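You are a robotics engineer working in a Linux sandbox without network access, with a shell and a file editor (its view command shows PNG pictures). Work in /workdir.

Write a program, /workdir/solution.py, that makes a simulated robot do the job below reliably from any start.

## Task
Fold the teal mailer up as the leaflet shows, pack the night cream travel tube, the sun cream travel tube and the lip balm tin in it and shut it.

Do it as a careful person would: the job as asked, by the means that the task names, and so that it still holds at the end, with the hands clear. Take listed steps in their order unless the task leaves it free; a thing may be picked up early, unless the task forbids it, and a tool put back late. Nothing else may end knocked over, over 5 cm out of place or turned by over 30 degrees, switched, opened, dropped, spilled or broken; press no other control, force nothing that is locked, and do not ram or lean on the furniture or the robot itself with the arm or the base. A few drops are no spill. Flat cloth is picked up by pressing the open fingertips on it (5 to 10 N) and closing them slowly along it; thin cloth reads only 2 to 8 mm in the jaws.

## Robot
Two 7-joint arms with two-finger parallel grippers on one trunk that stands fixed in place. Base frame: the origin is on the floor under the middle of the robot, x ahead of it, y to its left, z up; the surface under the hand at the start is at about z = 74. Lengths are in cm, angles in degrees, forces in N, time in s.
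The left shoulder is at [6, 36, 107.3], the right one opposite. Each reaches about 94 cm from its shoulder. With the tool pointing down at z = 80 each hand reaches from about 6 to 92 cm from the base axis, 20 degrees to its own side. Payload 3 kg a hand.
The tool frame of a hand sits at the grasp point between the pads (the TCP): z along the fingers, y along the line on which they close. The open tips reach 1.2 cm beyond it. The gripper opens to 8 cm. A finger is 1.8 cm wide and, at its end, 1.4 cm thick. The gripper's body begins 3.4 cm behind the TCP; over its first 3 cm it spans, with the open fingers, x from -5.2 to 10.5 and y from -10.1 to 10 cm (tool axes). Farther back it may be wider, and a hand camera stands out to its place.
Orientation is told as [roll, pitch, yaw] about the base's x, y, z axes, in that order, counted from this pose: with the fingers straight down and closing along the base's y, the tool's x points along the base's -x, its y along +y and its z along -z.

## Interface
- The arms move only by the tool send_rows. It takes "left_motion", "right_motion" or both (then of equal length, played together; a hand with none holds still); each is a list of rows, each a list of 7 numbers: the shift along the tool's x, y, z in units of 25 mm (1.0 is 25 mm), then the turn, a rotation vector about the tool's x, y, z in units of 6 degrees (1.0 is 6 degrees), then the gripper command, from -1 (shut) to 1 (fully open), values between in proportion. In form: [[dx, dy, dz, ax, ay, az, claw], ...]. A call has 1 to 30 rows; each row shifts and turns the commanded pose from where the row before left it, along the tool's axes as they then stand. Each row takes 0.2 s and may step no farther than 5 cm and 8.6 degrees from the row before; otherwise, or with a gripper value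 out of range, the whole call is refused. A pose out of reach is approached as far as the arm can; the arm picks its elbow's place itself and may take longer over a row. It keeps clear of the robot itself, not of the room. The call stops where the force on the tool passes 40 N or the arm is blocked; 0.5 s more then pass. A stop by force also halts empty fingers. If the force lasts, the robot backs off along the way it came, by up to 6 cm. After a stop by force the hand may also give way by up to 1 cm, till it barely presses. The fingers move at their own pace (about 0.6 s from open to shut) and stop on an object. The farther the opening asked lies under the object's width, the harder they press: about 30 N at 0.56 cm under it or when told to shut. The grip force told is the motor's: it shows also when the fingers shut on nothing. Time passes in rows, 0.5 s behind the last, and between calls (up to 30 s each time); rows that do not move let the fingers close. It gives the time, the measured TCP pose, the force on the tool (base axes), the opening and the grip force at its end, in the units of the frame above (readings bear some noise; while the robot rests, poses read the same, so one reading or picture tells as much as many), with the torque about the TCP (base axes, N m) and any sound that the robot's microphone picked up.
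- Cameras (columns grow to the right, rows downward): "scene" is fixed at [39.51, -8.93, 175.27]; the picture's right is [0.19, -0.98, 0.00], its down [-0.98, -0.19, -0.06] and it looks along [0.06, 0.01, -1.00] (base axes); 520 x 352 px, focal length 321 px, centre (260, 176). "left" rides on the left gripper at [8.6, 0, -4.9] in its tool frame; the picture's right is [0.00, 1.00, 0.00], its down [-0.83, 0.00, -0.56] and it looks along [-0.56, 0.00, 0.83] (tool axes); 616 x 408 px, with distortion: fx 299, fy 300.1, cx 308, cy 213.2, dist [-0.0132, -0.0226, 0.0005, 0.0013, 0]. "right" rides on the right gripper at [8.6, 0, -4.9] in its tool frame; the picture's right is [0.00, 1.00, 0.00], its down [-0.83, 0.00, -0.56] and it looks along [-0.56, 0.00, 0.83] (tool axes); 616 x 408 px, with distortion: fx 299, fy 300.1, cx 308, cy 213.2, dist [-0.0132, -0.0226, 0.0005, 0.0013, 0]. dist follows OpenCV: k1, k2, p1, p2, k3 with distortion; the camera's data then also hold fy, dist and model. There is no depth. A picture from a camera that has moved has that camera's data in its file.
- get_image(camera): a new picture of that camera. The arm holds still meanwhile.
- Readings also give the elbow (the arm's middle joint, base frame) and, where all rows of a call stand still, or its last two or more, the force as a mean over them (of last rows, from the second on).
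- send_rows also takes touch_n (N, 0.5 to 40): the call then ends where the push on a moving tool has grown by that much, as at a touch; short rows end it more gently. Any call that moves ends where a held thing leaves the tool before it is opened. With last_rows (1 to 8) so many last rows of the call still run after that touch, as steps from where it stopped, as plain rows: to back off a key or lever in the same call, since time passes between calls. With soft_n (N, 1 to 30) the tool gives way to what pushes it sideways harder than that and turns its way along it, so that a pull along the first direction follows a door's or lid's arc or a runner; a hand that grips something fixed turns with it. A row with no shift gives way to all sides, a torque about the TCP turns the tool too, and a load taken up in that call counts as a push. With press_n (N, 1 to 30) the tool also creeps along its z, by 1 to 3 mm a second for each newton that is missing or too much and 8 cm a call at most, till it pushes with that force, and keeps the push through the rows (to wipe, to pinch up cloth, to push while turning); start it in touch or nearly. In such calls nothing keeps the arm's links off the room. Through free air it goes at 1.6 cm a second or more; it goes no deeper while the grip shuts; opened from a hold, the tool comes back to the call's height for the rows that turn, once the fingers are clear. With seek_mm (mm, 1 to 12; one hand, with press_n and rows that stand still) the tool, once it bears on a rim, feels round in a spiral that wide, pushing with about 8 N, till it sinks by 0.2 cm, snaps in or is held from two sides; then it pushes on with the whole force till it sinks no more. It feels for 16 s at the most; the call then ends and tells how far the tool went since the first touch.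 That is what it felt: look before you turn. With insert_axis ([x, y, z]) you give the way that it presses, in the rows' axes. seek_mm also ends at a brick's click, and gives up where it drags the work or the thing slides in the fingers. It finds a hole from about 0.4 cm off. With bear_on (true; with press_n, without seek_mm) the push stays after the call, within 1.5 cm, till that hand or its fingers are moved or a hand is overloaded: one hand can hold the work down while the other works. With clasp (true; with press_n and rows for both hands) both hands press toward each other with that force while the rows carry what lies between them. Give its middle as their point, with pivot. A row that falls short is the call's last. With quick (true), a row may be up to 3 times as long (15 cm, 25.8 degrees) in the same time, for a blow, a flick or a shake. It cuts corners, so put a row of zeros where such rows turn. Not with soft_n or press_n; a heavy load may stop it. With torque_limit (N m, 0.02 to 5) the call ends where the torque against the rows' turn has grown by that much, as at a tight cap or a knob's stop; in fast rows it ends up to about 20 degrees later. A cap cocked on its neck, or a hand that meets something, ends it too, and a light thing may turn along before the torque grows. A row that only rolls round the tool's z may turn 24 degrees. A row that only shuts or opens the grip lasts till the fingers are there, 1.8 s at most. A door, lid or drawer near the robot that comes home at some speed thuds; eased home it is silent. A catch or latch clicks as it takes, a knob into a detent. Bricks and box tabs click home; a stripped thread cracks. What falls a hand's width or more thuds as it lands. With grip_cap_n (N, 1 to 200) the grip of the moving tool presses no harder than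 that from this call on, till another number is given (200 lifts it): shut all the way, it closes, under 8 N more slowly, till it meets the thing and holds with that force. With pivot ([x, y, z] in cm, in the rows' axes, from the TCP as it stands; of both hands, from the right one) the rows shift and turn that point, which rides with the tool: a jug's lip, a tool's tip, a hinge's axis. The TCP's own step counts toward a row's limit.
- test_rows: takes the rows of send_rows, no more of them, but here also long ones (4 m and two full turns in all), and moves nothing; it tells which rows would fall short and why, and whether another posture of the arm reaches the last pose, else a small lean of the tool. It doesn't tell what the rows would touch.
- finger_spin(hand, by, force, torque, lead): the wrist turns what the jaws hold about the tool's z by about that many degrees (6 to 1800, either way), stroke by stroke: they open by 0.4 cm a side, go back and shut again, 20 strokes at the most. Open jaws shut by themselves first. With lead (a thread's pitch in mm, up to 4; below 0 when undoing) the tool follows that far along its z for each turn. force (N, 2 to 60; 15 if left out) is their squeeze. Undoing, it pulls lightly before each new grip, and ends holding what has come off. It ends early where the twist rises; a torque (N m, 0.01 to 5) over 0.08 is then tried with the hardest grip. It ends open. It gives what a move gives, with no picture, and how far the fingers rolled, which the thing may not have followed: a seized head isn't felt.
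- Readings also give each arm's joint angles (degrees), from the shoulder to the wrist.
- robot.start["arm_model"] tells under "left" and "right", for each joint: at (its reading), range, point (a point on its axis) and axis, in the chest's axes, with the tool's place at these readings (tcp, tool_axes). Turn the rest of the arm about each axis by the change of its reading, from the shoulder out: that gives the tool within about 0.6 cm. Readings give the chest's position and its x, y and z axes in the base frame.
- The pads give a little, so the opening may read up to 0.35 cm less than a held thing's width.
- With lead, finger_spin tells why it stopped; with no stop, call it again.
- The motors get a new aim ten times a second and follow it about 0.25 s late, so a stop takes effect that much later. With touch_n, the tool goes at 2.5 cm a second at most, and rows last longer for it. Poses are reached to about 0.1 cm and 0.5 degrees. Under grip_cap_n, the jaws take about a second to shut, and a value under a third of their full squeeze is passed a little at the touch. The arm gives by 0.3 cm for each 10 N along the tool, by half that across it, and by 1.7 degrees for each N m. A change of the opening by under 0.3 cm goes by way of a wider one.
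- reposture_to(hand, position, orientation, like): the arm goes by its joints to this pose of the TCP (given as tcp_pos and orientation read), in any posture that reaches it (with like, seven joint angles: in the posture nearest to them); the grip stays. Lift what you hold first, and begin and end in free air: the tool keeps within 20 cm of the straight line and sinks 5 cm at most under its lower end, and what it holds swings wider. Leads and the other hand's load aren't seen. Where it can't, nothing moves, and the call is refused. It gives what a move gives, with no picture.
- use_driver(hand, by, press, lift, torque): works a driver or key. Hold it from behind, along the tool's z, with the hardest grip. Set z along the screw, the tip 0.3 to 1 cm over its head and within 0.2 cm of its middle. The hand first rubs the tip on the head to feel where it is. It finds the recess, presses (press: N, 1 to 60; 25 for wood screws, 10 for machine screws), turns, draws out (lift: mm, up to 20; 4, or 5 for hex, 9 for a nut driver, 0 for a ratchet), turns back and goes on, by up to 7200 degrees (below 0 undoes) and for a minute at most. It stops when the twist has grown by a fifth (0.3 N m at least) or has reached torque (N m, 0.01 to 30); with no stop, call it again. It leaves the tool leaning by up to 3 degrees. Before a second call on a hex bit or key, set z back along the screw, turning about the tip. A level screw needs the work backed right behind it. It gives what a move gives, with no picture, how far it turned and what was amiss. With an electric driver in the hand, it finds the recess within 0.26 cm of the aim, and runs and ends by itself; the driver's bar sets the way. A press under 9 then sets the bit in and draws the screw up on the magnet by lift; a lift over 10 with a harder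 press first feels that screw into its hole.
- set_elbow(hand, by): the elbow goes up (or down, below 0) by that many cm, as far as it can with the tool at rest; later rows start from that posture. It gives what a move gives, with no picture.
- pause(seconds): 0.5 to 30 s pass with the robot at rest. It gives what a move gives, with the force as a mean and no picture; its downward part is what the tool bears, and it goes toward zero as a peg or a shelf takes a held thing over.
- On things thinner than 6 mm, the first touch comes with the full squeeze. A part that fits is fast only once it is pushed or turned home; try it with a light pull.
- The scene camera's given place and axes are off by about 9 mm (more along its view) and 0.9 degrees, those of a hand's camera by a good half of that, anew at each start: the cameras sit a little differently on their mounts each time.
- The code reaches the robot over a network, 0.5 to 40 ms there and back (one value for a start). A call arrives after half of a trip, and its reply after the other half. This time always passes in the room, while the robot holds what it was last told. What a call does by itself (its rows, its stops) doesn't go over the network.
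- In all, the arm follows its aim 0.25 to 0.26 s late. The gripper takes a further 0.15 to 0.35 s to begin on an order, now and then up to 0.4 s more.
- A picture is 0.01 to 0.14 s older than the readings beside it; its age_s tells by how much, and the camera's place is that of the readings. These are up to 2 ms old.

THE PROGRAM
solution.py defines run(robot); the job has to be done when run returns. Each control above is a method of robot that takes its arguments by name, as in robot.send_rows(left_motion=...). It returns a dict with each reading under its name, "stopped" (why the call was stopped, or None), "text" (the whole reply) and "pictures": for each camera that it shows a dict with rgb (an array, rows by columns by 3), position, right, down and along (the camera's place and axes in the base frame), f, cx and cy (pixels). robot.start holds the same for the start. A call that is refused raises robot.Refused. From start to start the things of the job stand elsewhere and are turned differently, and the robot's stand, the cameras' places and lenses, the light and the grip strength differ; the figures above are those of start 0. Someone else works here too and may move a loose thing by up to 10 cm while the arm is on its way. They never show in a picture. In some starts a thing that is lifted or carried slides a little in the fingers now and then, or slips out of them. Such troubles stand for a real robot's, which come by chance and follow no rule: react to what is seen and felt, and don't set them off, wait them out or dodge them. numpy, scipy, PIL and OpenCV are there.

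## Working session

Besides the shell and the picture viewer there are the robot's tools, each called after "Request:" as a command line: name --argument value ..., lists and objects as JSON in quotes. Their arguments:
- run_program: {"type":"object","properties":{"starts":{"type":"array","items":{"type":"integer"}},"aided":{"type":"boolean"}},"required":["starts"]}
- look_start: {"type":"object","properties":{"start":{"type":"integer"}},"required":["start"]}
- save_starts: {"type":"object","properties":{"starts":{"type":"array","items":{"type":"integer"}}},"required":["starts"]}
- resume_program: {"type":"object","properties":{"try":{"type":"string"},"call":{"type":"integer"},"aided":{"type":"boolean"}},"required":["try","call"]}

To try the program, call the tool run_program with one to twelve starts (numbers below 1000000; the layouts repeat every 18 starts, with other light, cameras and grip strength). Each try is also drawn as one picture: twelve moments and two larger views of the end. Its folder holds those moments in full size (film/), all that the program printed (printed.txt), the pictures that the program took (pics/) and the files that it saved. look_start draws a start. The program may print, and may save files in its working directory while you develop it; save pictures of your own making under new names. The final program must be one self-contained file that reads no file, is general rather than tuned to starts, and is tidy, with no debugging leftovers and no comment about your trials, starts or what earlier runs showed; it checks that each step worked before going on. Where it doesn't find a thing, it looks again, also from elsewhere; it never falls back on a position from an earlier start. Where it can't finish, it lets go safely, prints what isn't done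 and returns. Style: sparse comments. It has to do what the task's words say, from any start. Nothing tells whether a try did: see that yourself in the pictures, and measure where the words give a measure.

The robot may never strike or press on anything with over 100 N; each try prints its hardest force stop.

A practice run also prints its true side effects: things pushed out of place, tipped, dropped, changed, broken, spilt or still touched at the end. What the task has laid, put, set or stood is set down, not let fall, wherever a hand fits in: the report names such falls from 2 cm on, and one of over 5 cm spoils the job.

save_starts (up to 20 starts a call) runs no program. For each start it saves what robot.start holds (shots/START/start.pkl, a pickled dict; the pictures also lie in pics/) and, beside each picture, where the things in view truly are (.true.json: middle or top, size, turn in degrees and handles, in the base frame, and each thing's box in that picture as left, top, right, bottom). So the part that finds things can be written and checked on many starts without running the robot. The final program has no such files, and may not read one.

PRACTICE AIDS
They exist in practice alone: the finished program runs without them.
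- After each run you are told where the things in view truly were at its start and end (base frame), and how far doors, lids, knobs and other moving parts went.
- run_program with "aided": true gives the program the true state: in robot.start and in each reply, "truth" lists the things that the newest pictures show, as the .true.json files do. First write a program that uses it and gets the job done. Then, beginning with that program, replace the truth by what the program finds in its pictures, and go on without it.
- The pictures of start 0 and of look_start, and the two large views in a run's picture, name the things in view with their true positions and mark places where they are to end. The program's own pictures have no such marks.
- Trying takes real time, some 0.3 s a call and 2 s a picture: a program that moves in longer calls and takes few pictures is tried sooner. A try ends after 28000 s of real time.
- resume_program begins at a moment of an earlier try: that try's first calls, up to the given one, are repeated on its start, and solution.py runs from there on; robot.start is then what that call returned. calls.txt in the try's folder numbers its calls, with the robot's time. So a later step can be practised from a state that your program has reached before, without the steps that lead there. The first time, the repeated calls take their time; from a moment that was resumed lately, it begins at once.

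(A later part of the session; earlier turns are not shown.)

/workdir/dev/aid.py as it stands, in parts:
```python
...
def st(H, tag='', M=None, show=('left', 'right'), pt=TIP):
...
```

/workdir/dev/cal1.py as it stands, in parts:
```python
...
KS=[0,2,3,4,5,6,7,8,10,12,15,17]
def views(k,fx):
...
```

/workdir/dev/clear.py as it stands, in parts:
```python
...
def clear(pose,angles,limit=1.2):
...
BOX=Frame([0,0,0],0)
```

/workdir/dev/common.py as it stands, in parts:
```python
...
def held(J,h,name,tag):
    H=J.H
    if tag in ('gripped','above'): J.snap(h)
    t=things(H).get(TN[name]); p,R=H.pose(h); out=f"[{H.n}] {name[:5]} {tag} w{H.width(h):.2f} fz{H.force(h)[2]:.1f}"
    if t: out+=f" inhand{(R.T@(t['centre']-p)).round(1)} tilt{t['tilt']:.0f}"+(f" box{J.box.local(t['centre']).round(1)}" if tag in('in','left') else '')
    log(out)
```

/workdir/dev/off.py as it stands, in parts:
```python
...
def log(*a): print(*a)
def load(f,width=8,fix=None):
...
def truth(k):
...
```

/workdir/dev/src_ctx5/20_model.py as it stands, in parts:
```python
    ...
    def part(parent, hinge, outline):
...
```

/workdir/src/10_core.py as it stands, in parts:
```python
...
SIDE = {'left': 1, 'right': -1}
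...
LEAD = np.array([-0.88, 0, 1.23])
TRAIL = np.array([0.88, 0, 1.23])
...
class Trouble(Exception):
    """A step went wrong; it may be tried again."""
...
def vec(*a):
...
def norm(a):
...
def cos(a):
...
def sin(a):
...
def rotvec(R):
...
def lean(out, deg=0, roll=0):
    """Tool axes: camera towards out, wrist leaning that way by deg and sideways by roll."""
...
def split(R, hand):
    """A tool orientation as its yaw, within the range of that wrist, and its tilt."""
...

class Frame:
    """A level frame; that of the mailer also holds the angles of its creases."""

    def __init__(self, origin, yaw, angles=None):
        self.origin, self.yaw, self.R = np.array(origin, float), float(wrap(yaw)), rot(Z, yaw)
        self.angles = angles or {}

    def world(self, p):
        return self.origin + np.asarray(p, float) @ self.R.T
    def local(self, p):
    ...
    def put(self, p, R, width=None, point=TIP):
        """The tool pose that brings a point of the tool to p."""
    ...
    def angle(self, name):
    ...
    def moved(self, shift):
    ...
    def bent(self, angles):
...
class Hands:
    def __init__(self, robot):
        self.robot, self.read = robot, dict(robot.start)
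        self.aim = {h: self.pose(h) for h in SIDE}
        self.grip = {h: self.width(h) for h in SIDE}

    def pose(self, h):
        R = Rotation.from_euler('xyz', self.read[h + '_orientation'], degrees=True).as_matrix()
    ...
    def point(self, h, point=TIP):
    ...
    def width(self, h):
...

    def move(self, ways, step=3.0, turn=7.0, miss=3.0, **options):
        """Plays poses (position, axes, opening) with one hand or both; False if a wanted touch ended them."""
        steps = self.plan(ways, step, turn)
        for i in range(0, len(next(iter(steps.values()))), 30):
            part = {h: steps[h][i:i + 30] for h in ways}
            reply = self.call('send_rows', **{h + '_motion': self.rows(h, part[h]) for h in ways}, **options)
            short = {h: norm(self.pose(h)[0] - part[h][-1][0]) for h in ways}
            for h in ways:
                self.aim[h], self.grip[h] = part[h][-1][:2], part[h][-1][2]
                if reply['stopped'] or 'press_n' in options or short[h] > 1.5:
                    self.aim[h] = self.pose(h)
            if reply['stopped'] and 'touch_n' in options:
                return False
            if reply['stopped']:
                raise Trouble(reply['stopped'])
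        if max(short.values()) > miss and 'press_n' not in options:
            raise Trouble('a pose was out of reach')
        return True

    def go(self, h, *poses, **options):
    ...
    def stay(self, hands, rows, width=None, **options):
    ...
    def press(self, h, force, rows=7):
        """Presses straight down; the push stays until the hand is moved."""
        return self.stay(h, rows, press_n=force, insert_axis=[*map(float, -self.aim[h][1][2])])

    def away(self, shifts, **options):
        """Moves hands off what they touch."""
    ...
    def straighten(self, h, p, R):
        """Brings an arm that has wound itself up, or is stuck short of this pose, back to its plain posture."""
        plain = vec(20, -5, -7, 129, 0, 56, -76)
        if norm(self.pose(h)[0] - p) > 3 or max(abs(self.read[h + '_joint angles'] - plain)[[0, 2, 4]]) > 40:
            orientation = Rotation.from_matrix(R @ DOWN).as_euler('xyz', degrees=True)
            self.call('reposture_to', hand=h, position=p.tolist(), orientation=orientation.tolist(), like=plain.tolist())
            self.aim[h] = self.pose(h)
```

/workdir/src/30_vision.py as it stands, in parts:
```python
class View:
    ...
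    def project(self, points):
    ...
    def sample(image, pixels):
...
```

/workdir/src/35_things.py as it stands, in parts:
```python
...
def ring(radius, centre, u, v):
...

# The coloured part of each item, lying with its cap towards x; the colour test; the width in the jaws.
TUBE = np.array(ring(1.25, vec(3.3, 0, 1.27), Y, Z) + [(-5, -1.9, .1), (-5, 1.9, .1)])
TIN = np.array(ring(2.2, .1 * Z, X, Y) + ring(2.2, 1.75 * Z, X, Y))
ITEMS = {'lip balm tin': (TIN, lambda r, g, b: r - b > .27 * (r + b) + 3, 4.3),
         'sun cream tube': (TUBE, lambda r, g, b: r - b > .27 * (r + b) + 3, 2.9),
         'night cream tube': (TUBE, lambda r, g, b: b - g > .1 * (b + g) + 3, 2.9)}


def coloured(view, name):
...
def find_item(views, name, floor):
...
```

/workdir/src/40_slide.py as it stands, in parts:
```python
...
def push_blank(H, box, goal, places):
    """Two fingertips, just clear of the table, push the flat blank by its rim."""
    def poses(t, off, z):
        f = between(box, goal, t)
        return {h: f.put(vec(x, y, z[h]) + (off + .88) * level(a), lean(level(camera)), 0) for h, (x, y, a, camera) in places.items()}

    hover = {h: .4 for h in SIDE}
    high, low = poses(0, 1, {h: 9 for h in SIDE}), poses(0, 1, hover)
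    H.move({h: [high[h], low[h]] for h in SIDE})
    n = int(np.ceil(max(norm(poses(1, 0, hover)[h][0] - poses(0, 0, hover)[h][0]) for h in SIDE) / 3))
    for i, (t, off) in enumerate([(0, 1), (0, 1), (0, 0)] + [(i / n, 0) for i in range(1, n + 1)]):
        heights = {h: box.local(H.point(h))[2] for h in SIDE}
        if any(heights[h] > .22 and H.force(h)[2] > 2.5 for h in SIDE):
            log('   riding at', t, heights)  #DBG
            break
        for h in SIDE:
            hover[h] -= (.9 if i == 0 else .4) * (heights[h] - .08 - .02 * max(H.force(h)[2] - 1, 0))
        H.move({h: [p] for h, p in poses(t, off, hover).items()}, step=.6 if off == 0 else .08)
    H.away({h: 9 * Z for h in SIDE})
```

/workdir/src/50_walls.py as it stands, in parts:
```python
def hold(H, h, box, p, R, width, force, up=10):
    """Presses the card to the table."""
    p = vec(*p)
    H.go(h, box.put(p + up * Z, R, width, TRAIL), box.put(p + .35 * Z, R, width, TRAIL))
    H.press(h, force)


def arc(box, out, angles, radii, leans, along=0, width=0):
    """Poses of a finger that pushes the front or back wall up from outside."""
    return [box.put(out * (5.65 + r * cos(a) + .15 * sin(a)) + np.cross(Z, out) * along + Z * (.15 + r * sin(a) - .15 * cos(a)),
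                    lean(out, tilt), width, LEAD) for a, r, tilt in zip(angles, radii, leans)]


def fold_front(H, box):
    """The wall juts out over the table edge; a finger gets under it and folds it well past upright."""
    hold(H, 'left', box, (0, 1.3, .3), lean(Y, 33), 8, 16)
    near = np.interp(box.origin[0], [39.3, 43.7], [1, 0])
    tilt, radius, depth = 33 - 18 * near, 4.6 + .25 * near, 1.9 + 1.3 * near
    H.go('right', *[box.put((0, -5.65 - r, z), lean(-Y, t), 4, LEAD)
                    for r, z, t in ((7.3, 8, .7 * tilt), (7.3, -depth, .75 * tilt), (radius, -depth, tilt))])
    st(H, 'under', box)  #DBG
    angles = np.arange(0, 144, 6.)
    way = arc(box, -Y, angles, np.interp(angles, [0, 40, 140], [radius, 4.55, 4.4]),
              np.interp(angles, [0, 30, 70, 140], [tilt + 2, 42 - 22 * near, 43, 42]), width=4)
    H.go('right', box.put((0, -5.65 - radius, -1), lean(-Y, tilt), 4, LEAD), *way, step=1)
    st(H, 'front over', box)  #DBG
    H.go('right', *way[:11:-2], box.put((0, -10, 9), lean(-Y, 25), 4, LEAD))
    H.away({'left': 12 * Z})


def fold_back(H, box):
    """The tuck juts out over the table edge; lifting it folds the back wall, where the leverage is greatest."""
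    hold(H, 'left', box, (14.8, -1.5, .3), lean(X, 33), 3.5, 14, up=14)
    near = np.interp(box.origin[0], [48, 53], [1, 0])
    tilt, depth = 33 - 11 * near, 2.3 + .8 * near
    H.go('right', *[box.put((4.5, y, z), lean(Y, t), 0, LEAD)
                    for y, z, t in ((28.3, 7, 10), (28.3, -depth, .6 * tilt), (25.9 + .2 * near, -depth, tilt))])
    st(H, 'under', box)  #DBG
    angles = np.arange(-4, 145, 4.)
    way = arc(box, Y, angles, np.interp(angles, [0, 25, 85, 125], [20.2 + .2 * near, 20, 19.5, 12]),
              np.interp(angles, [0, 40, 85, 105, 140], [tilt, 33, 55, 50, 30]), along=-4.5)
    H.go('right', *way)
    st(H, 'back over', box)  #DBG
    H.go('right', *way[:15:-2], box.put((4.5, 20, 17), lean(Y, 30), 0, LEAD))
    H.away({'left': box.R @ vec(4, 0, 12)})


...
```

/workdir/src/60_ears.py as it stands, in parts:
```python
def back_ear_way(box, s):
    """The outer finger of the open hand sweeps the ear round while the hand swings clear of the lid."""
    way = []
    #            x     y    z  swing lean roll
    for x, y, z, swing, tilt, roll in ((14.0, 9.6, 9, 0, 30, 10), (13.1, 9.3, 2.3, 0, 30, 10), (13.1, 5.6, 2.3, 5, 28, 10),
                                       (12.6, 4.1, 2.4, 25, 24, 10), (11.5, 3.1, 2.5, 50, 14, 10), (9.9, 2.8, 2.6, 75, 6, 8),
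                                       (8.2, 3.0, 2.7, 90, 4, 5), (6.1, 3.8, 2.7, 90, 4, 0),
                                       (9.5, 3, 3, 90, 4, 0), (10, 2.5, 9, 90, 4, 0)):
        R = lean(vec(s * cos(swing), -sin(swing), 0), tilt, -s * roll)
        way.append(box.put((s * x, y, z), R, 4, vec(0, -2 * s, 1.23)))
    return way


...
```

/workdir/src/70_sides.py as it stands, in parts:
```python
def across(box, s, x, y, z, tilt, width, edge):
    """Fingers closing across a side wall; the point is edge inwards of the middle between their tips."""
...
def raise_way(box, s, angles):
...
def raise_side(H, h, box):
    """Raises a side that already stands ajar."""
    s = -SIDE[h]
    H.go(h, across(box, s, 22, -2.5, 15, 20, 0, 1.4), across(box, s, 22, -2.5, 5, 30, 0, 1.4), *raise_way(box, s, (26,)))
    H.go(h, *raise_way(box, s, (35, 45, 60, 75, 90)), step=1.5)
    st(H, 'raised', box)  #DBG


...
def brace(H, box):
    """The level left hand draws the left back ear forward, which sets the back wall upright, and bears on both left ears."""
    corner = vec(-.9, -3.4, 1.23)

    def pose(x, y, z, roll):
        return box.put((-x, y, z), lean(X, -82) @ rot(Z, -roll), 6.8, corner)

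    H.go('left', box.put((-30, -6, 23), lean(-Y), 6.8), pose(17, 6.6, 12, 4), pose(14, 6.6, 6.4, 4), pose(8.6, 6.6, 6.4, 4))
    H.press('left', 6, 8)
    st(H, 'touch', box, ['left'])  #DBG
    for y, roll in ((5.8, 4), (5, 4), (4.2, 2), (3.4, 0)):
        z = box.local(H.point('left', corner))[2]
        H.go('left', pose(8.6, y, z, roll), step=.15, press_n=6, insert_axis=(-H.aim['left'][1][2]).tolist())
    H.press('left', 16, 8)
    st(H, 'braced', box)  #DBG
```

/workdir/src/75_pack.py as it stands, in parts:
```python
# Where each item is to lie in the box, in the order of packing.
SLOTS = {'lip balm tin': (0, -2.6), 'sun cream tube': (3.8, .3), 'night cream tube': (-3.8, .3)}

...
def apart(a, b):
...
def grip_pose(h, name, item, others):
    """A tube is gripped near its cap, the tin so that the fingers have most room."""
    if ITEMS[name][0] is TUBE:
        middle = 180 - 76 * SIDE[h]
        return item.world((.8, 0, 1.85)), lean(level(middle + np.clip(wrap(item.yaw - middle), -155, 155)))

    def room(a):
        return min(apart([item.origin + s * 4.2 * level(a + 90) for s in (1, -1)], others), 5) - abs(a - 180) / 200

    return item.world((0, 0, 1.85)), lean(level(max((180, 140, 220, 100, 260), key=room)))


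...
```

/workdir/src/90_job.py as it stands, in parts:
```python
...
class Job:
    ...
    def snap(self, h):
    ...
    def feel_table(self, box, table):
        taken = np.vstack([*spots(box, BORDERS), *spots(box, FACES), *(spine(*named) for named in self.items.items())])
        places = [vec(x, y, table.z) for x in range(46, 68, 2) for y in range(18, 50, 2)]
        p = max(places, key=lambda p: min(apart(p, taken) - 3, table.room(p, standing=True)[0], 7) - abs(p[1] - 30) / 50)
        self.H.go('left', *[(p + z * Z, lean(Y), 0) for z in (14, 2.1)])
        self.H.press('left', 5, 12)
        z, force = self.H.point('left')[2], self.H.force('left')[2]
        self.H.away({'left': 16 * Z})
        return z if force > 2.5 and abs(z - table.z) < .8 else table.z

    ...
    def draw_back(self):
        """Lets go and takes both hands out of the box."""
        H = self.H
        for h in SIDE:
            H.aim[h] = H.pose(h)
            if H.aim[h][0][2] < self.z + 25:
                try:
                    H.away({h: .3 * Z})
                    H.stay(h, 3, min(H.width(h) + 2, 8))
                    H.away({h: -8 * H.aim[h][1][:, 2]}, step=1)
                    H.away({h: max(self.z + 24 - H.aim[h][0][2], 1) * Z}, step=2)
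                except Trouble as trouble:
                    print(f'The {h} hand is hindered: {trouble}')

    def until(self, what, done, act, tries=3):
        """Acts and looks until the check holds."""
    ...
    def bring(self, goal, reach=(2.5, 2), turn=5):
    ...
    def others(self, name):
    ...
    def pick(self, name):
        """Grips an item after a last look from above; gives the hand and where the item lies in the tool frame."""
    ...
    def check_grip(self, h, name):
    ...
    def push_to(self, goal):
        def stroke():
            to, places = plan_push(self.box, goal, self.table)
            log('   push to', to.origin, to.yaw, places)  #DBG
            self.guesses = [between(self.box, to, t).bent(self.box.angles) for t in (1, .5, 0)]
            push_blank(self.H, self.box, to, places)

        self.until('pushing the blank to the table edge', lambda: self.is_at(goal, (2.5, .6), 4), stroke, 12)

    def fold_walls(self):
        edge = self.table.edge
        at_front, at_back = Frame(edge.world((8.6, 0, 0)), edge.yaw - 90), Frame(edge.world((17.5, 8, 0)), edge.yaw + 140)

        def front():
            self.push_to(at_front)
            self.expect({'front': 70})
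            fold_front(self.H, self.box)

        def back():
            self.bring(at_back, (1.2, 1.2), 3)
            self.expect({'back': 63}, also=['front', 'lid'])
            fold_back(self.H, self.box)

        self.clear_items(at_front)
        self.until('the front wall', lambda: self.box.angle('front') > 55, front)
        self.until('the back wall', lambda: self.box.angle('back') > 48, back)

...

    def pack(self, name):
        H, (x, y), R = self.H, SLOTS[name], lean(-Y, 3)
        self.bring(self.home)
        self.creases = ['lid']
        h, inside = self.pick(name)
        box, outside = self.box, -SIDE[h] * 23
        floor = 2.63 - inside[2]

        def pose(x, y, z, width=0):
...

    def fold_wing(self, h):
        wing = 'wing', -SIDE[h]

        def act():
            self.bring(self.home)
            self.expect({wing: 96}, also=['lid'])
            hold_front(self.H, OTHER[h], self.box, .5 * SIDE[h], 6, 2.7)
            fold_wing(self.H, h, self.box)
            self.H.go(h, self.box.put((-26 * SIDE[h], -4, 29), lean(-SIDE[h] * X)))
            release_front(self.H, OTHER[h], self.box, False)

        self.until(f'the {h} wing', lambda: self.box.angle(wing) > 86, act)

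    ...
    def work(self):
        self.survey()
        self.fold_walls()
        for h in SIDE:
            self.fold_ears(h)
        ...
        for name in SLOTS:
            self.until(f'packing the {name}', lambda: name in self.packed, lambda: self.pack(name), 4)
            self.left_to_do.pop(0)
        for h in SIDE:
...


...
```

View /workdir/pics/m.png

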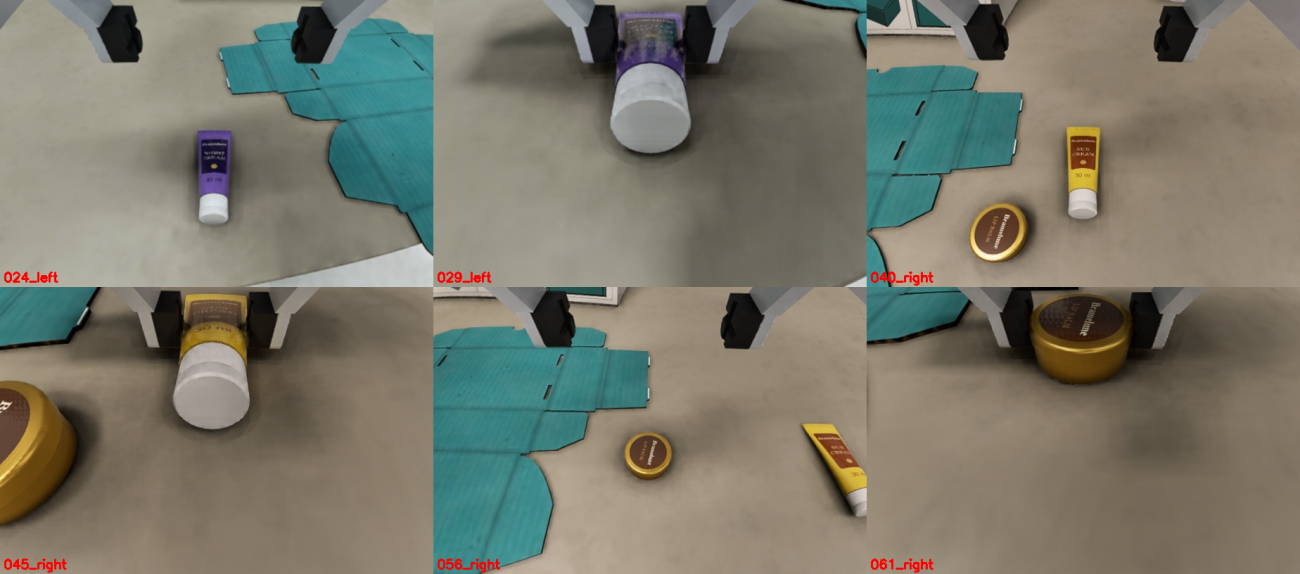

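```bash
cd /workdir
python3 - <<'E'
import re
def sub(f,a,b,n=1):
    s=open(f).read(); assert a in s,(f,a); open(f,'w').write(s.replace(a,b,n))
sub('src/10_core.py','''            short = {h: norm(self.pose(h)[0] - part[h][-1][0]) for h in ways}
            for h in ways:
                self.aim[h], self.grip[h] = part[h][-1][:2], part[h][-1][2]
                if reply['stopped'] or 'press_n' in options or short[h] > 1.5:
                    self.aim[h] = self.pose(h)
            if reply['stopped'] and 'touch_n' in options:
                return False
            if reply['stopped']:
                raise Trouble(reply['stopped'])
        if max(short.values()) > miss and 'press_n' not in options:
            raise Trouble('a pose was out of reach')
        return True
''','''            off = max(norm(self.pose(h)[0] - part[h][-1][0]) for h in ways)
            cut = reply['stopped'] or off > (.4 if 'out of reach' in reply['text'] else 2) and 'press_n' not in options
            for h in ways:
                self.aim[h], self.grip[h] = self.pose(h) if cut or 'press_n' in options else part[h][-1][:2], part[h][-1][2]
            if reply['stopped'] and 'touch_n' not in options:
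                raise Trouble(reply['stopped'])
            if cut and not reply['stopped'] and max(norm(self.aim[h][0] - ways[h][-1][0]) for h in ways) > miss:
                raise Trouble('a pose was out of reach')
            if cut:
                return not reply['stopped']
        return True
''')
sub('src/10_core.py','''        """Presses straight down; the push stays until the hand is moved."""
''','''        """Presses straight down; the push stays until the hand is moved."""
        self.bearing = h if self.bearing is None or self.force(self.bearing)[2] < 4 else self.bearing
''')
sub('src/10_core.py','''        self.grip = {h: self.width(h) for h in SIDE}
''','''        self.grip = {h: self.width(h) for h in SIDE}
        self.bearing = None
''')
sub('src/10_core.py','''class Frame:''','''def eased(p, R, width):
    """Poses that come down on this one ever more slowly."""
    return [(p + z * Z, R, width) for z in (2.6, 1.2, .45, .1, 0)]


class Frame:''')
sub('src/10_core.py','''        plain = vec(20, -5, -7, 129, 0, 56, -76)
''','''        plain = vec(20, -5, -7, 129, 0, 56, -76)
        if norm(self.pose(h)[0] - self.aim[h][0]) > .35 or norm(rotvec(self.pose(h)[1].T @ self.aim[h][1])) > 1.5:
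            log('   resync', h, self.pose(h)[0] - self.aim[h][0], rotvec(self.pose(h)[1].T @ self.aim[h][1]))  #DBG
            self.aim[h] = self.pose(h)
''')
# pushes
sub('src/40_slide.py','''    H.move({h: [high[h], low[h]] for h in SIDE})''','''    H.move({h: [high[h], *eased(*low[h])] for h in SIDE})''')
sub('src/40_slide.py','''(heights[h] - .08 - .02''','''(heights[h] - .115 - .02''')
sub('src/40_slide.py','''        H.move({h: [p] for h, p in poses(t, off, hover).items()}, step=.6 if off == 0 else .08)
''','''        if not H.move({h: [p] for h, p in poses(t, off, hover).items()}, step=.55 if off == 0 else .08, gentle=True):
            break
''')
sub('src/10_core.py','''miss=3.0, **options):
        """Plays poses (position, axes, opening) with one hand or both; False if a wanted touch ended them."""''','''miss=3.0, gentle=False, **options):
        """Plays poses (position, axes, opening) with one hand or both; False if an allowed stop ended them."""''')
sub('src/10_core.py',"if reply['stopped'] and 'touch_n' not in options:","if reply['stopped'] and not (gentle or 'touch_n' in options):")
sub('src/10_core.py','gentle=False','may_stop=False'); sub('src/10_core.py','(gentle or','(may_stop or'); sub('src/40_slide.py','gentle=True','may_stop=True')
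# walls
sub('src/50_walls.py','box.put(p + .35 * Z, R, width, TRAIL))','*eased(*box.put(p + .35 * Z, R, width, TRAIL)))')
sub('src/50_walls.py','''def arc(box, out, angles, radii, leans, along=0, width=0):''','''def arc(box, out, angles, radii, leans, xs, width=0):''')
sub('src/50_walls.py','''np.cross(Z, out) * along + Z * (.15 + r * sin(a) - .15 * cos(a)),
                    lean(out, tilt), width, LEAD) for a, r, tilt in zip(angles, radii, leans)]''','''x * X + Z * (.15 + r * sin(a) - .15 * cos(a)),
                    lean(out, tilt), width, LEAD) for a, r, tilt, x in zip(angles, radii, leans, xs)]''')
sub('src/50_walls.py','43, 42]), width=4)','43, 42]), 0 * angles, 4)')
sub('src/50_walls.py','''    angles = np.arange(-4, 145, 4.)
    way = arc(box, Y, angles, np.interp(angles, [0, 25, 85, 125], [20.2 + .2 * near, 20, 19.5, 12]),
              np.interp(angles, [0, 40, 85, 105, 140], [tilt, 33, 55, 50, 30]), along=-4.5)
    H.go('right', *way)
    st(H, 'back over', box)  #DBG
    H.go('right', *way[:15:-2], box.put((4.5, 20, 17), lean(Y, 30), 0, LEAD))
''','''    angles = np.arange(-4, 125, 4.)
    way = arc(box, Y, angles, np.interp(angles, [0, 25, 85, 124], [20.2 + .2 * near, 20, 19.5, 12.5]),
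              np.interp(angles, [0, 40, 85, 105, 124], [tilt, 33, 52, 44, 32]), np.interp(angles, [50, 115], [4.5, -.5]))
    H.go('right', *way, miss=12)
    st(H, 'back over', box)  #DBG
    reached = np.argmin([norm(p - H.aim['right'][0]) for p, _, _ in way])
    H.go('right', *way[reached - 1:15:-2], box.put((4.5, 20, 17), lean(Y, 30), 0, LEAD))
''')
# ears
sub('src/60_ears.py','''    way = []
    #''','''    way, wall = [], box.angle('back')
    flat = (5.2, 4.77 + (3.05 * cos(wall) - 1) / sin(wall), 3.2, 90, 5, 0)
    #''')
sub('src/60_ears.py','''(6.1, 3.8, 2.7, 90, 4, 0),
                                       (9.5, 3, 3, 90, 4, 0)''','''(6.1, 3.8, 2.8, 90, 4, 0), *[flat] * 12,
                                       (6.3, 3.6, 3, 90, 4, 0), (9.5, 3, 3, 90, 4, 0)''')
sub('src/70_sides.py','pose(8.6, 6.6, 6.4, 4))','pose(8.1, 6.6, 6.4, 4))'); sub('src/70_sides.py','pose(8.6, y, z, roll)','pose(8.1, y, z, roll)')
sub('src/70_sides.py','''across(box, s, 22, -2.5, 5, 30, 0, 1.4), *raise_way(box, s, (26,)))
    H.go(h, *raise_way(box, s, (35, 45, 60, 75, 90)), step=1.5)''','''*eased(*across(box, s, 22.8, -3.1, 2.8, 30, 0, 1.4)))
    H.go(h, *raise_way(box, s, (16, 24, 35, 45, 60, 75, 90)), step=1.5)''')
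# job
sub('src/90_job.py','''        self.H.go('left', *[(p + z * Z, lean(Y), 0) for z in (14, 2.1)])
        self.H.press('left', 5, 12)
        z, force = self.H.point('left')[2], self.H.force('left')[2]
''','''        self.H.go('left', (p + 14 * Z, lean(Y), 0), *eased(p + 2.3 * Z, lean(Y), 0), may_stop=True)
        self.H.stay('left', 13, press_n=5, may_stop=True)
        z, force = self.H.point('left')[2], self.H.force('left')[2]
''')
sub('src/90_job.py','''        for h in SIDE:
            H.aim[h] = H.pose(h)
            if H.aim''','''        for h in sorted(SIDE, key=lambda h: h == H.bearing):
            H.aim[h] = H.pose(h)
            if H.aim''')
sub('src/90_job.py','''Frame(edge.world((17.5, 8, 0)), edge.yaw + 140)''','''Frame(edge.world((17.5, 0, 0)), edge.yaw + 140)
        at_back = at_back.moved(np.interp(edge.origin[0], [30, 46], [8, 2]) * Y)''')
sub('src/90_job.py','stroke, 12)','stroke, 16)')
sub('src/90_job.py','tries=3','tries=4')
sub('src/35_things.py','''ring(1.25, vec(3.3, 0, 1.27), Y, Z) +''','''ring(1.25, vec(3.05, 0, 1.27), Y, Z)[:10] +''')
E
cat > /tmp/t1.py <<'E'
exec(open('/workdir/dev/clear.py').read())
angles = np.arange(-4, 125, 4.)
way = arc(BOX, Y, angles, np.interp(angles, [0, 25, 85, 124], [20.2, 20, 19.5, 12.5]),np.interp(angles, [0, 40, 85, 105, 124], [33, 33, 52, 44, 32]), np.interp(angles, [50, 115], [4.5, -.5]))
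for a,w in list(zip(angles,way))[20::2]+[(124,way[-1])]: print(a, clear(w,{'back':a-3,'lid':5,'front':68}))
for B in (56,62,75):
    w=back_ear_way(BOX.bent({'back':B}),1)[9]
    print(B,clear(w,{'back':B,'front':90,('back ear',1):168}))
E
python3 /tmp/t1.py; cat dev/off.py dev/cal1.py; cat runs/052_start5/pics/024_left.json | head -c 600
```

```text
76.0 f+1/tuck:0.2 f-1/tuck:0.2
84.0 f+1/tuck:0.2 f-1/tuck:0.2
92.0 f+1/tuck:0.1 f-1/tuck:0.1
100.0 f+1/tuck:0.1 f-1/tuck:0.1 f+1/lid:0.3 f-1/lid:0.3
108.0 f+1/lid:-1.1 f-1/lid:-1.1 f+1/tuck:1.0 f-1/tuck:1.0
116.0 f+1/lid:-2.6 f-1/lid:-2.6
124.0 f+1/lid:-4.2 f-1/lid:-4.2
124 f+1/lid:-4.2 f-1/lid:-4.2
56 f-1/back ear+1:-1.1 f-1/back:0.9 f+1/back:0.9 blk/lid:1.0
62 f-1/back ear+1:-1.2 blk/lid:0.3 f-1/back:0.9 f+1/back:0.9
75 blk/lid:-5.4 f-1/back ear+1:-1.2 body/lid:0.3 body/wing+1:0.3 f-1/back:0.9 f+1/back:0.9
import glob,json,pickle,time,os,sys
for f in sorted(glob.glob('/workdir/src/*.py')): exec(open(f).read())
np.set_printoptions(precision=2, suppress=True, linewidth=200)
def log(*a): print(*a)
def load(f,width=8,fix=None):
    d={k:(np.array(v) if isinstance(v,list) else v) for k,v in json.load(open(f[:-4]+'.json')).items()}; d['rgb']=cv2.imread(f)[:,:,::-1]
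    return View('left' if 'left' in f else 'right',d,width,np.zeros(7) if fix is None else fix)
def overlay(v,box=None,k=1):
    im=np.uint8(v.data['rgb'][:,:,::-1]).copy(); im[v.free==0]//=2
    im=cv2.resize(im,None,fx=k,fy=k,interpolation=cv2.INTER_CUBIC)
    if box is not None:
        for P in spots(box,CORNERS,v.pose()[0]): cv2.polylines(im,[np.int32(np.clip(((v.project(P)+.5)*k-.5),-3000,3000)*16)],True,(0,0,255),1,cv2.LINE_AA,4)
    return im[::-1,::-1]
def sheet(ims,c=3,W=1600):
    ims=list(ims)
    while len(ims)%c: ims.append(np.zeros_like(ims[0]))
    o=np.vstack([np.hstack(ims[i:i+c]) for i in range(0,len(ims),c)])
    if o.shape[1]>W: o=cv2.resize(o,None,fx=W/o.shape[1],fy=W/o.shape[1],interpolation=cv2.INTER_AREA)
    cv2.imwrite('/workdir/pics/m.png',o)
def truth(k):
    T={}
    for f in glob.glob(f'/workdir/shots/{k}/pics/*.true.json'):
        t=json.load(open(f)); t=t.get('things',t) if isinstance(t,dict) else t
        for x in t: T[x['name']]=x
    return T
exec(open('/workdir/dev/off.py').read())
KS=[0,2,3,4,5,6,7,8,10,12,15,17]
def views(k,fx):
    fs=sorted(glob.glob(f'/workdir/runs/050_start{k}/pics/0*_[lr]*.png'))
    return [load(f,8,fx['left' if 'left' in f else 'right']) for f in fs]
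def tbox(k):
    m=truth(k)['teal mailer']; return Frame([*m['centre'][:2],74],m['yaw'])
if __name__=='__main__':
  out={}
  for k in KS:
    tb=tbox(k); line=f'{k:2d}'
    for sel,hgt in (((0,1,2,3,4,5),1),((1,2,3),1),((1,2,3),0),((1,2),1),((1,2,3,4),1)):
        fx={h:np.zeros(7) for h in SIDE}; V=views(k,fx); U=[V[2*i+j] for i in sel for j in (0,1)]
        t=time.time(); b=refine(U,tb.moved([.5,-.5,0]),fixes=list(fx.values()),widths=(12,8,5,3,2,1.2,.8,.8,.8),height=hgt)
        line+=f' | {b.origin-tb.origin} {wrap(b.yaw-tb.yaw):.1f} f{b.fit:.2f}'
        if len(sel)==6: out[k]=fx; l2=f"   {fx['left']} {fx['right']} {time.time()-t:.1f}s"
    print(line); print(l2)
  pickle.dump(out,open('/workdir/dev/fix.pkl','wb'))
{"position": [46.16, 29.19, 93.69], "right": [0.1594, 0.9872, 0.0016], "down": [0.8158, -0.1327, 0.5629], "along": [0.5559, -0.0884, -0.8265], "f": 299.0, "cx": 308.0, "cy": 213.2, "fy": 300.1, "dist": [-0.0132, -0.0226, 0.0005, 0.0013, 0], "model": "radial", "age_s": 0.04}
```

```bash
cd /workdir && python3 - <<'E'
s=open('src/60_ears.py').read()
s=s.replace("flat = (5.2, 4.77 + (3.05 * cos(wall) - 1) / sin(wall), 3.2, 90, 5, 0)","flat = (5.2, min(4.77 + (3.05 * cos(wall) - 1.15) / sin(wall), .8 + 9 * cos(wall) / sin(wall)), 3.2, 90, 5, 0)")
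open('src/60_ears.py','w').write(s)
E
cat > /tmp/t2.py <<'E'
exec(open('/workdir/dev/cal1.py').read().split("if __name__")[0])
TN={'lip balm tin':'lip balm tin','sun cream tube':'sun cream travel tube','night cream tube':'night cream travel tube'}
def err(i,t): return i.local([*t['centre'][:2],0])[:2]
FX=pickle.load(open('/workdir/dev/fix.pkl','rb'))
def ev():
    for run,k,f,n in (('052_start5',5,'024_left','night cream tube'),('052_start5',5,'040_right','sun cream tube'),('052_start5',5,'056_right','lip balm tin'),('052_start3',3,'024_left','night cream tube'),('052_start3',3,'040_right','sun cream tube')):
        S=pickle.load(open(f'/workdir/runs/{run}/state.pkl','rb')); v=load(f'/workdir/runs/{run}/pics/{f}.png',7,S['fixes'][f[4:]])
        i=find_item([v],n,74); print(k,n[:5],err(i,truth(k)[TN[n]]),'%.2f'%i.likeness,end=' | ')
    print()
    E=[]
    for k in KS[:8]:
        V=VS[k]
        for n in TN:
            i=find_item(V,n,74)
            if 'tube' in n: E.append([*err(i,truth(k)[TN[n]]),i.likeness])
    print(np.mean(E,0),np.std(E,0),np.min(E,0),np.max(E,0))
VS={k:views(k,FX[k]) for k in KS[:8]}
for x0,x1,cut in((3.05,-5,10),(2.7,-5,10),(2.7,-5.2,10),(2.5,-5,18)):
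    T=np.array(ring(1.25, vec(x0, 0, 1.27), Y, Z)[:cut] + [(x1, -1.9, .1), (x1, 1.9, .1)]); TUBE=T
    for n in ('sun cream tube','night cream tube'): ITEMS[n]=(T,*ITEMS[n][1:])
    print(x0,x1,cut); ev()
print(truth(5)['night cream travel tube'], truth(5)['lip balm tin'])
E
python3 /tmp/t2.py
```

```text
3.05 -5 10
5 night [ 0.21 -0.04] 0.97 | 5 sun c [ 0.24 -0.03] 0.92 | 5 lip b [-0.26 -0.03] 0.97 | 3 night [ 0.23 -0.05] 0.97 | 3 sun c [ 0.45 -0.08] 0.93 | 
[-0.08  0.05  0.96] [0.08 0.21 0.02] [-0.23 -0.26  0.91] [0.12 0.33 0.98]
2.7 -5 10
5 night [ 0.04 -0.04] 0.94 | 5 sun c [ 0.07 -0.03] 0.87 | 5 lip b [-0.26 -0.03] 0.97 | 3 night [ 0.06 -0.05] 0.94 | 3 sun c [ 0.28 -0.08] 0.89 | 
[-0.23  0.05  0.93] [0.12 0.21 0.02] [-0.4  -0.26  0.87] [0.1  0.33 0.97]
2.7 -5.2 10
5 night [-0.06 -0.04] 0.96 | 5 sun c [-0.04 -0.03] 0.90 | 5 lip b [-0.26 -0.03] 0.97 | 3 night [-0.05 -0.05] 0.97 | 3 sun c [ 0.18 -0.08] 0.91 | 
[-0.35  0.05  0.95] [0.08 0.21 0.02] [-0.51 -0.26  0.89] [-0.16  0.33  0.99]
2.5 -5 18
5 night [ 0.09 -0.04] 0.94 | 5 sun c [ 0.11 -0.03] 0.88 | 5 lip b [-0.26 -0.03] 0.97 | 3 night [ 0.1  -0.05] 0.95 | 3 sun c [ 0.33 -0.08] 0.90 | 
[-0.32  0.06  0.91] [0.11 0.21 0.02] [-0.5  -0.26  0.86] [-0.12  0.33  0.95]
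{'name': 'night cream travel tube', 'centre': [55.3, 28.0, 74.8], 'size': [3.8, 2.5, 10.0], 'yaw': -99.0, 'tilt': 98, 'foot_top_z': [72.9, 76.7], 'box': [314, 75, 369, 178]} {'name': 'lip balm tin', 'centre': [58.6, -17.8, 74.9], 'size': [4.4, 4.4, 1.8], 'yaw': 167.0, 'tilt': 0, 'foot_top_z': [74.0, 75.8]}
```

```bash
cd /workdir && python3 - <<'E'
def sub(f,a,b,n=1):
    s=open(f).read(); assert a in s,(f,a); open(f,'w').write(s.replace(a,b,n))
sub('src/35_things.py','vec(3.05, 0, 1.27)','vec(2.9, 0, 1.27)')
sub('src/75_pack.py',"{'lip balm tin': (0, -2.6), 'sun cream tube': (3.8, .3), 'night cream tube': (-3.8, .3)}","{'lip balm tin': (0, -2.9), 'sun cream tube': (3.95, .2), 'night cream tube': (-3.95, .2)}")
sub('src/75_pack.py','item.world((.8, 0, 1.85))','item.world((.3, 0, 1.85))')
sub('src/75_pack.py','A tube is gripped near its cap, the tin so','A tube is gripped across its middle, the tin so')
open('src/75_pack.py','a').write('''

def seat(view, name):
    """The picture row at which the coloured part of the held item ends."""
    column = coloured(view, name)[8:, int(view.data['cx']) - 12:int(view.data['cx']) + 12].mean(1) > .5
    return int(np.argmax(column) + np.argmin(column[np.argmax(column):]))


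def covered(view, box, name):
    """The places in the box, a ninth of a square centimetre each, that show the colour of this item."""
    places = np.array([(x / 3, y / 3, 1.4) for x in range(-25, 26) for y in range(-15, 17)])
    return places[view.sample(coloured(view, name), view.project(box.world(places))) > .5]


def free_slot(name, taken):
    x, y = SLOTS[name]
    return min((x, -x, 0), key=lambda x: max((abs(taken[:, 0] - x) < 1.2).sum(), 25)), y
''')
s=open('src/90_job.py').read()
a=s.index('    def pack(self, name):'); b=s.index('    def fold_wing(self, h):')
s=s[:a]+'''    def inspect(self, name):
        """Looks into the box, notes whether the item is in it and gives the places that are taken."""
        h = 'left' if SLOTS[name][0] < 0 else 'right'
        self.H.go(h, *[self.box.put((SLOTS[name][0] / 2, -1.5, z), lean(-Y, 3)) for z in (14, 12)], (*self.box.put((0, -1.5, 12), lean(-Y, 3))[:2], 8))
        view = self.snap(h)
        areas = {other: covered(view, self.box, other) for other in SLOTS}
        known = sum(AREAS[other] for other in self.packed - {name} if ITEMS[other][1] is ITEMS[name][1])
        log('   inspect', name, len(areas[name]) / 9, known)  #DBG
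        if len(areas[name]) / 9 > known + .45 * AREAS[name]:
            self.packed.add(name)
        return h, np.unique(np.vstack([*areas.values()]), axis=0)

    def put_in(self, name, x, y):
        H, box, R = self.H, self.box, lean(-Y, 3)
        h, inside = self.pick(name)
        source, gripped = H.aim[h], seat(self.snap(h), name)
        outside, floor = -SIDE[h] * 20, 2.63 - inside[2]

        def pose(x, y, z):
            return box.put((x, y, z), R, 0, inside)

        def height():
            return box.local(H.point(h, inside))[2]

        def firm():
            self.check_grip(h, name)
            now = seat(self.snap(h), name)
            held(self, h, name, 'seat %d %d' % (gripped, now))  #DBG
            return abs(now - gripped) < 12

        low = 1.2 if apart(np.linspace(self.items[name].origin, box.world((outside, -2, 0)), 20), self.others(name)) > 10 else 3.2
        H.go(h, (source[0] + low * Z, source[1], 0), pose(outside * 1.15, -2, low), step=2)
        self.check_grip(h, name)
        H.go(h, pose(outside, -2, 7.3), pose(x, min(y, -1), 7.3), pose(x, y - .2, 6.6), step=2)
        for shift in (0, .5, -.5):
            if not firm():
                break
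            H.go(h, pose(x, y + shift, 6.6))
            H.go(h, pose(x, y + shift, floor), step=.5, touch_n=6)
            held(self, h, name, 'in')  #DBG
            self.check_grip(h, name)
            if height() < floor + 1.1:
                H.stay(h, 3, H.width(h) + .9)
                H.go(h, box.put((x, min(y - .5, -1), 10), R))
                return h
            H.away({h: (6.6 - height()) * Z})
        H.go(h, pose(x, min(y, -1), 8.5), pose(outside, -2, 8.5), (source[0] + 3.5 * Z, source[1], 0), step=2)
        H.go(h, (*source, 0), step=.5, touch_n=4)
        raise Trouble(f'the {name} was put back, as it did not go in cleanly')

    def pack(self, name):
        def act():
            self.bring(self.home)
            self.creases = ['lid']
            h, taken = self.inspect(name)
            if name not in self.packed:
                self.H.go(h, self.box.put((-26 * SIDE[h], -3, 22), lean(-Y)))
                used = self.put_in(name, *free_slot(name, taken))
                if used != h:
                    self.H.go(used, self.box.put((-26 * SIDE[used], -3, 22), lean(-Y)))
                self.inspect(name)

        self.until(f'packing the {name}', lambda: name in self.packed, act, 5)

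'''+s[b:]
s=s.replace("self.until(f'packing the {name}', lambda: name in self.packed, lambda: self.pack(name), 4)","self.pack(name)")
open('src/90_job.py','w').write(s)
sub('src/35_things.py',"""ITEMS = {'lip balm tin': (TIN, lambda r, g, b: r - b > .27 * (r + b) + 3, 4.3),
         'sun cream tube': (TUBE, lambda r, g, b: r - b > .27 * (r + b) + 3, 2.9),
         'night cream tube': (TUBE, lambda r, g, b: b - g > .1 * (b + g) + 3, 2.9)}
""","""ITEMS = {'lip balm tin': (TIN, golden, 4.3), 'sun cream tube': (TUBE, golden, 2.9), 'night cream tube': (TUBE, violet, 2.9)}
AREAS = {'lip balm tin': 15, 'sun cream tube': 22, 'night cream tube': 22}
""")
sub('src/35_things.py',"# The coloured part of each item","""def golden(r, g, b):
    return r - b > .27 * (r + b) + 3


def violet(r, g, b):
    return b - g > .1 * (b + g) + 3


# The coloured part of each item""")
sub('dev/common.py',"    if tag in ('gripped','above'): J.snap(h)\n","")
E
cat > /tmp/t3.py <<'E'
exec(open('/workdir/dev/off.py').read())
for run in ('052_start5','052_start3'):
  for f,n,w in (('029_left','night cream tube',2.9),('045_right','sun cream tube',2.9),('061_right','lip balm tin',4.3)):
    try: v=load(f'/workdir/runs/{run}/pics/{f}.png',w); print(run,f,seat(v,n))
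    except Exception as e: print(e)
E
python3 /tmp/t3.py; dev/b
```

```text
052_start5 029_left 330
052_start5 045_right 352
052_start5 061_right 338
052_start3 029_left 363
052_start3 045_right 383
[Errno 2] No such file or directory: '/workdir/runs/052_start3/pics/061_right.json'
```

```bash
cd /workdir && python3 - <<'E'
s=open('src/75_pack.py').read()
a=s.index('def seat'); b=s.index('def covered')
s=s[:a]+'''def seat(view, name):
    """The picture row at which the coloured part of the held item begins."""
    u, v = int(view.data['cx']), int(view.data['cy'])
    return int(np.argmax(coloured(view, name)[v + 20:, u - 12:u + 12].mean(1) > .5))


'''+s[b:]
open('src/75_pack.py','w').write(s)
E
python3 /tmp/t3.py; dev/b
```

```text
052_start5 029_left 85
052_start5 045_right 96
052_start5 061_right 36
052_start3 029_left 110
052_start3 045_right 82
[Errno 2] No such file or directory: '/workdir/runs/052_start3/pics/061_right.json'
```

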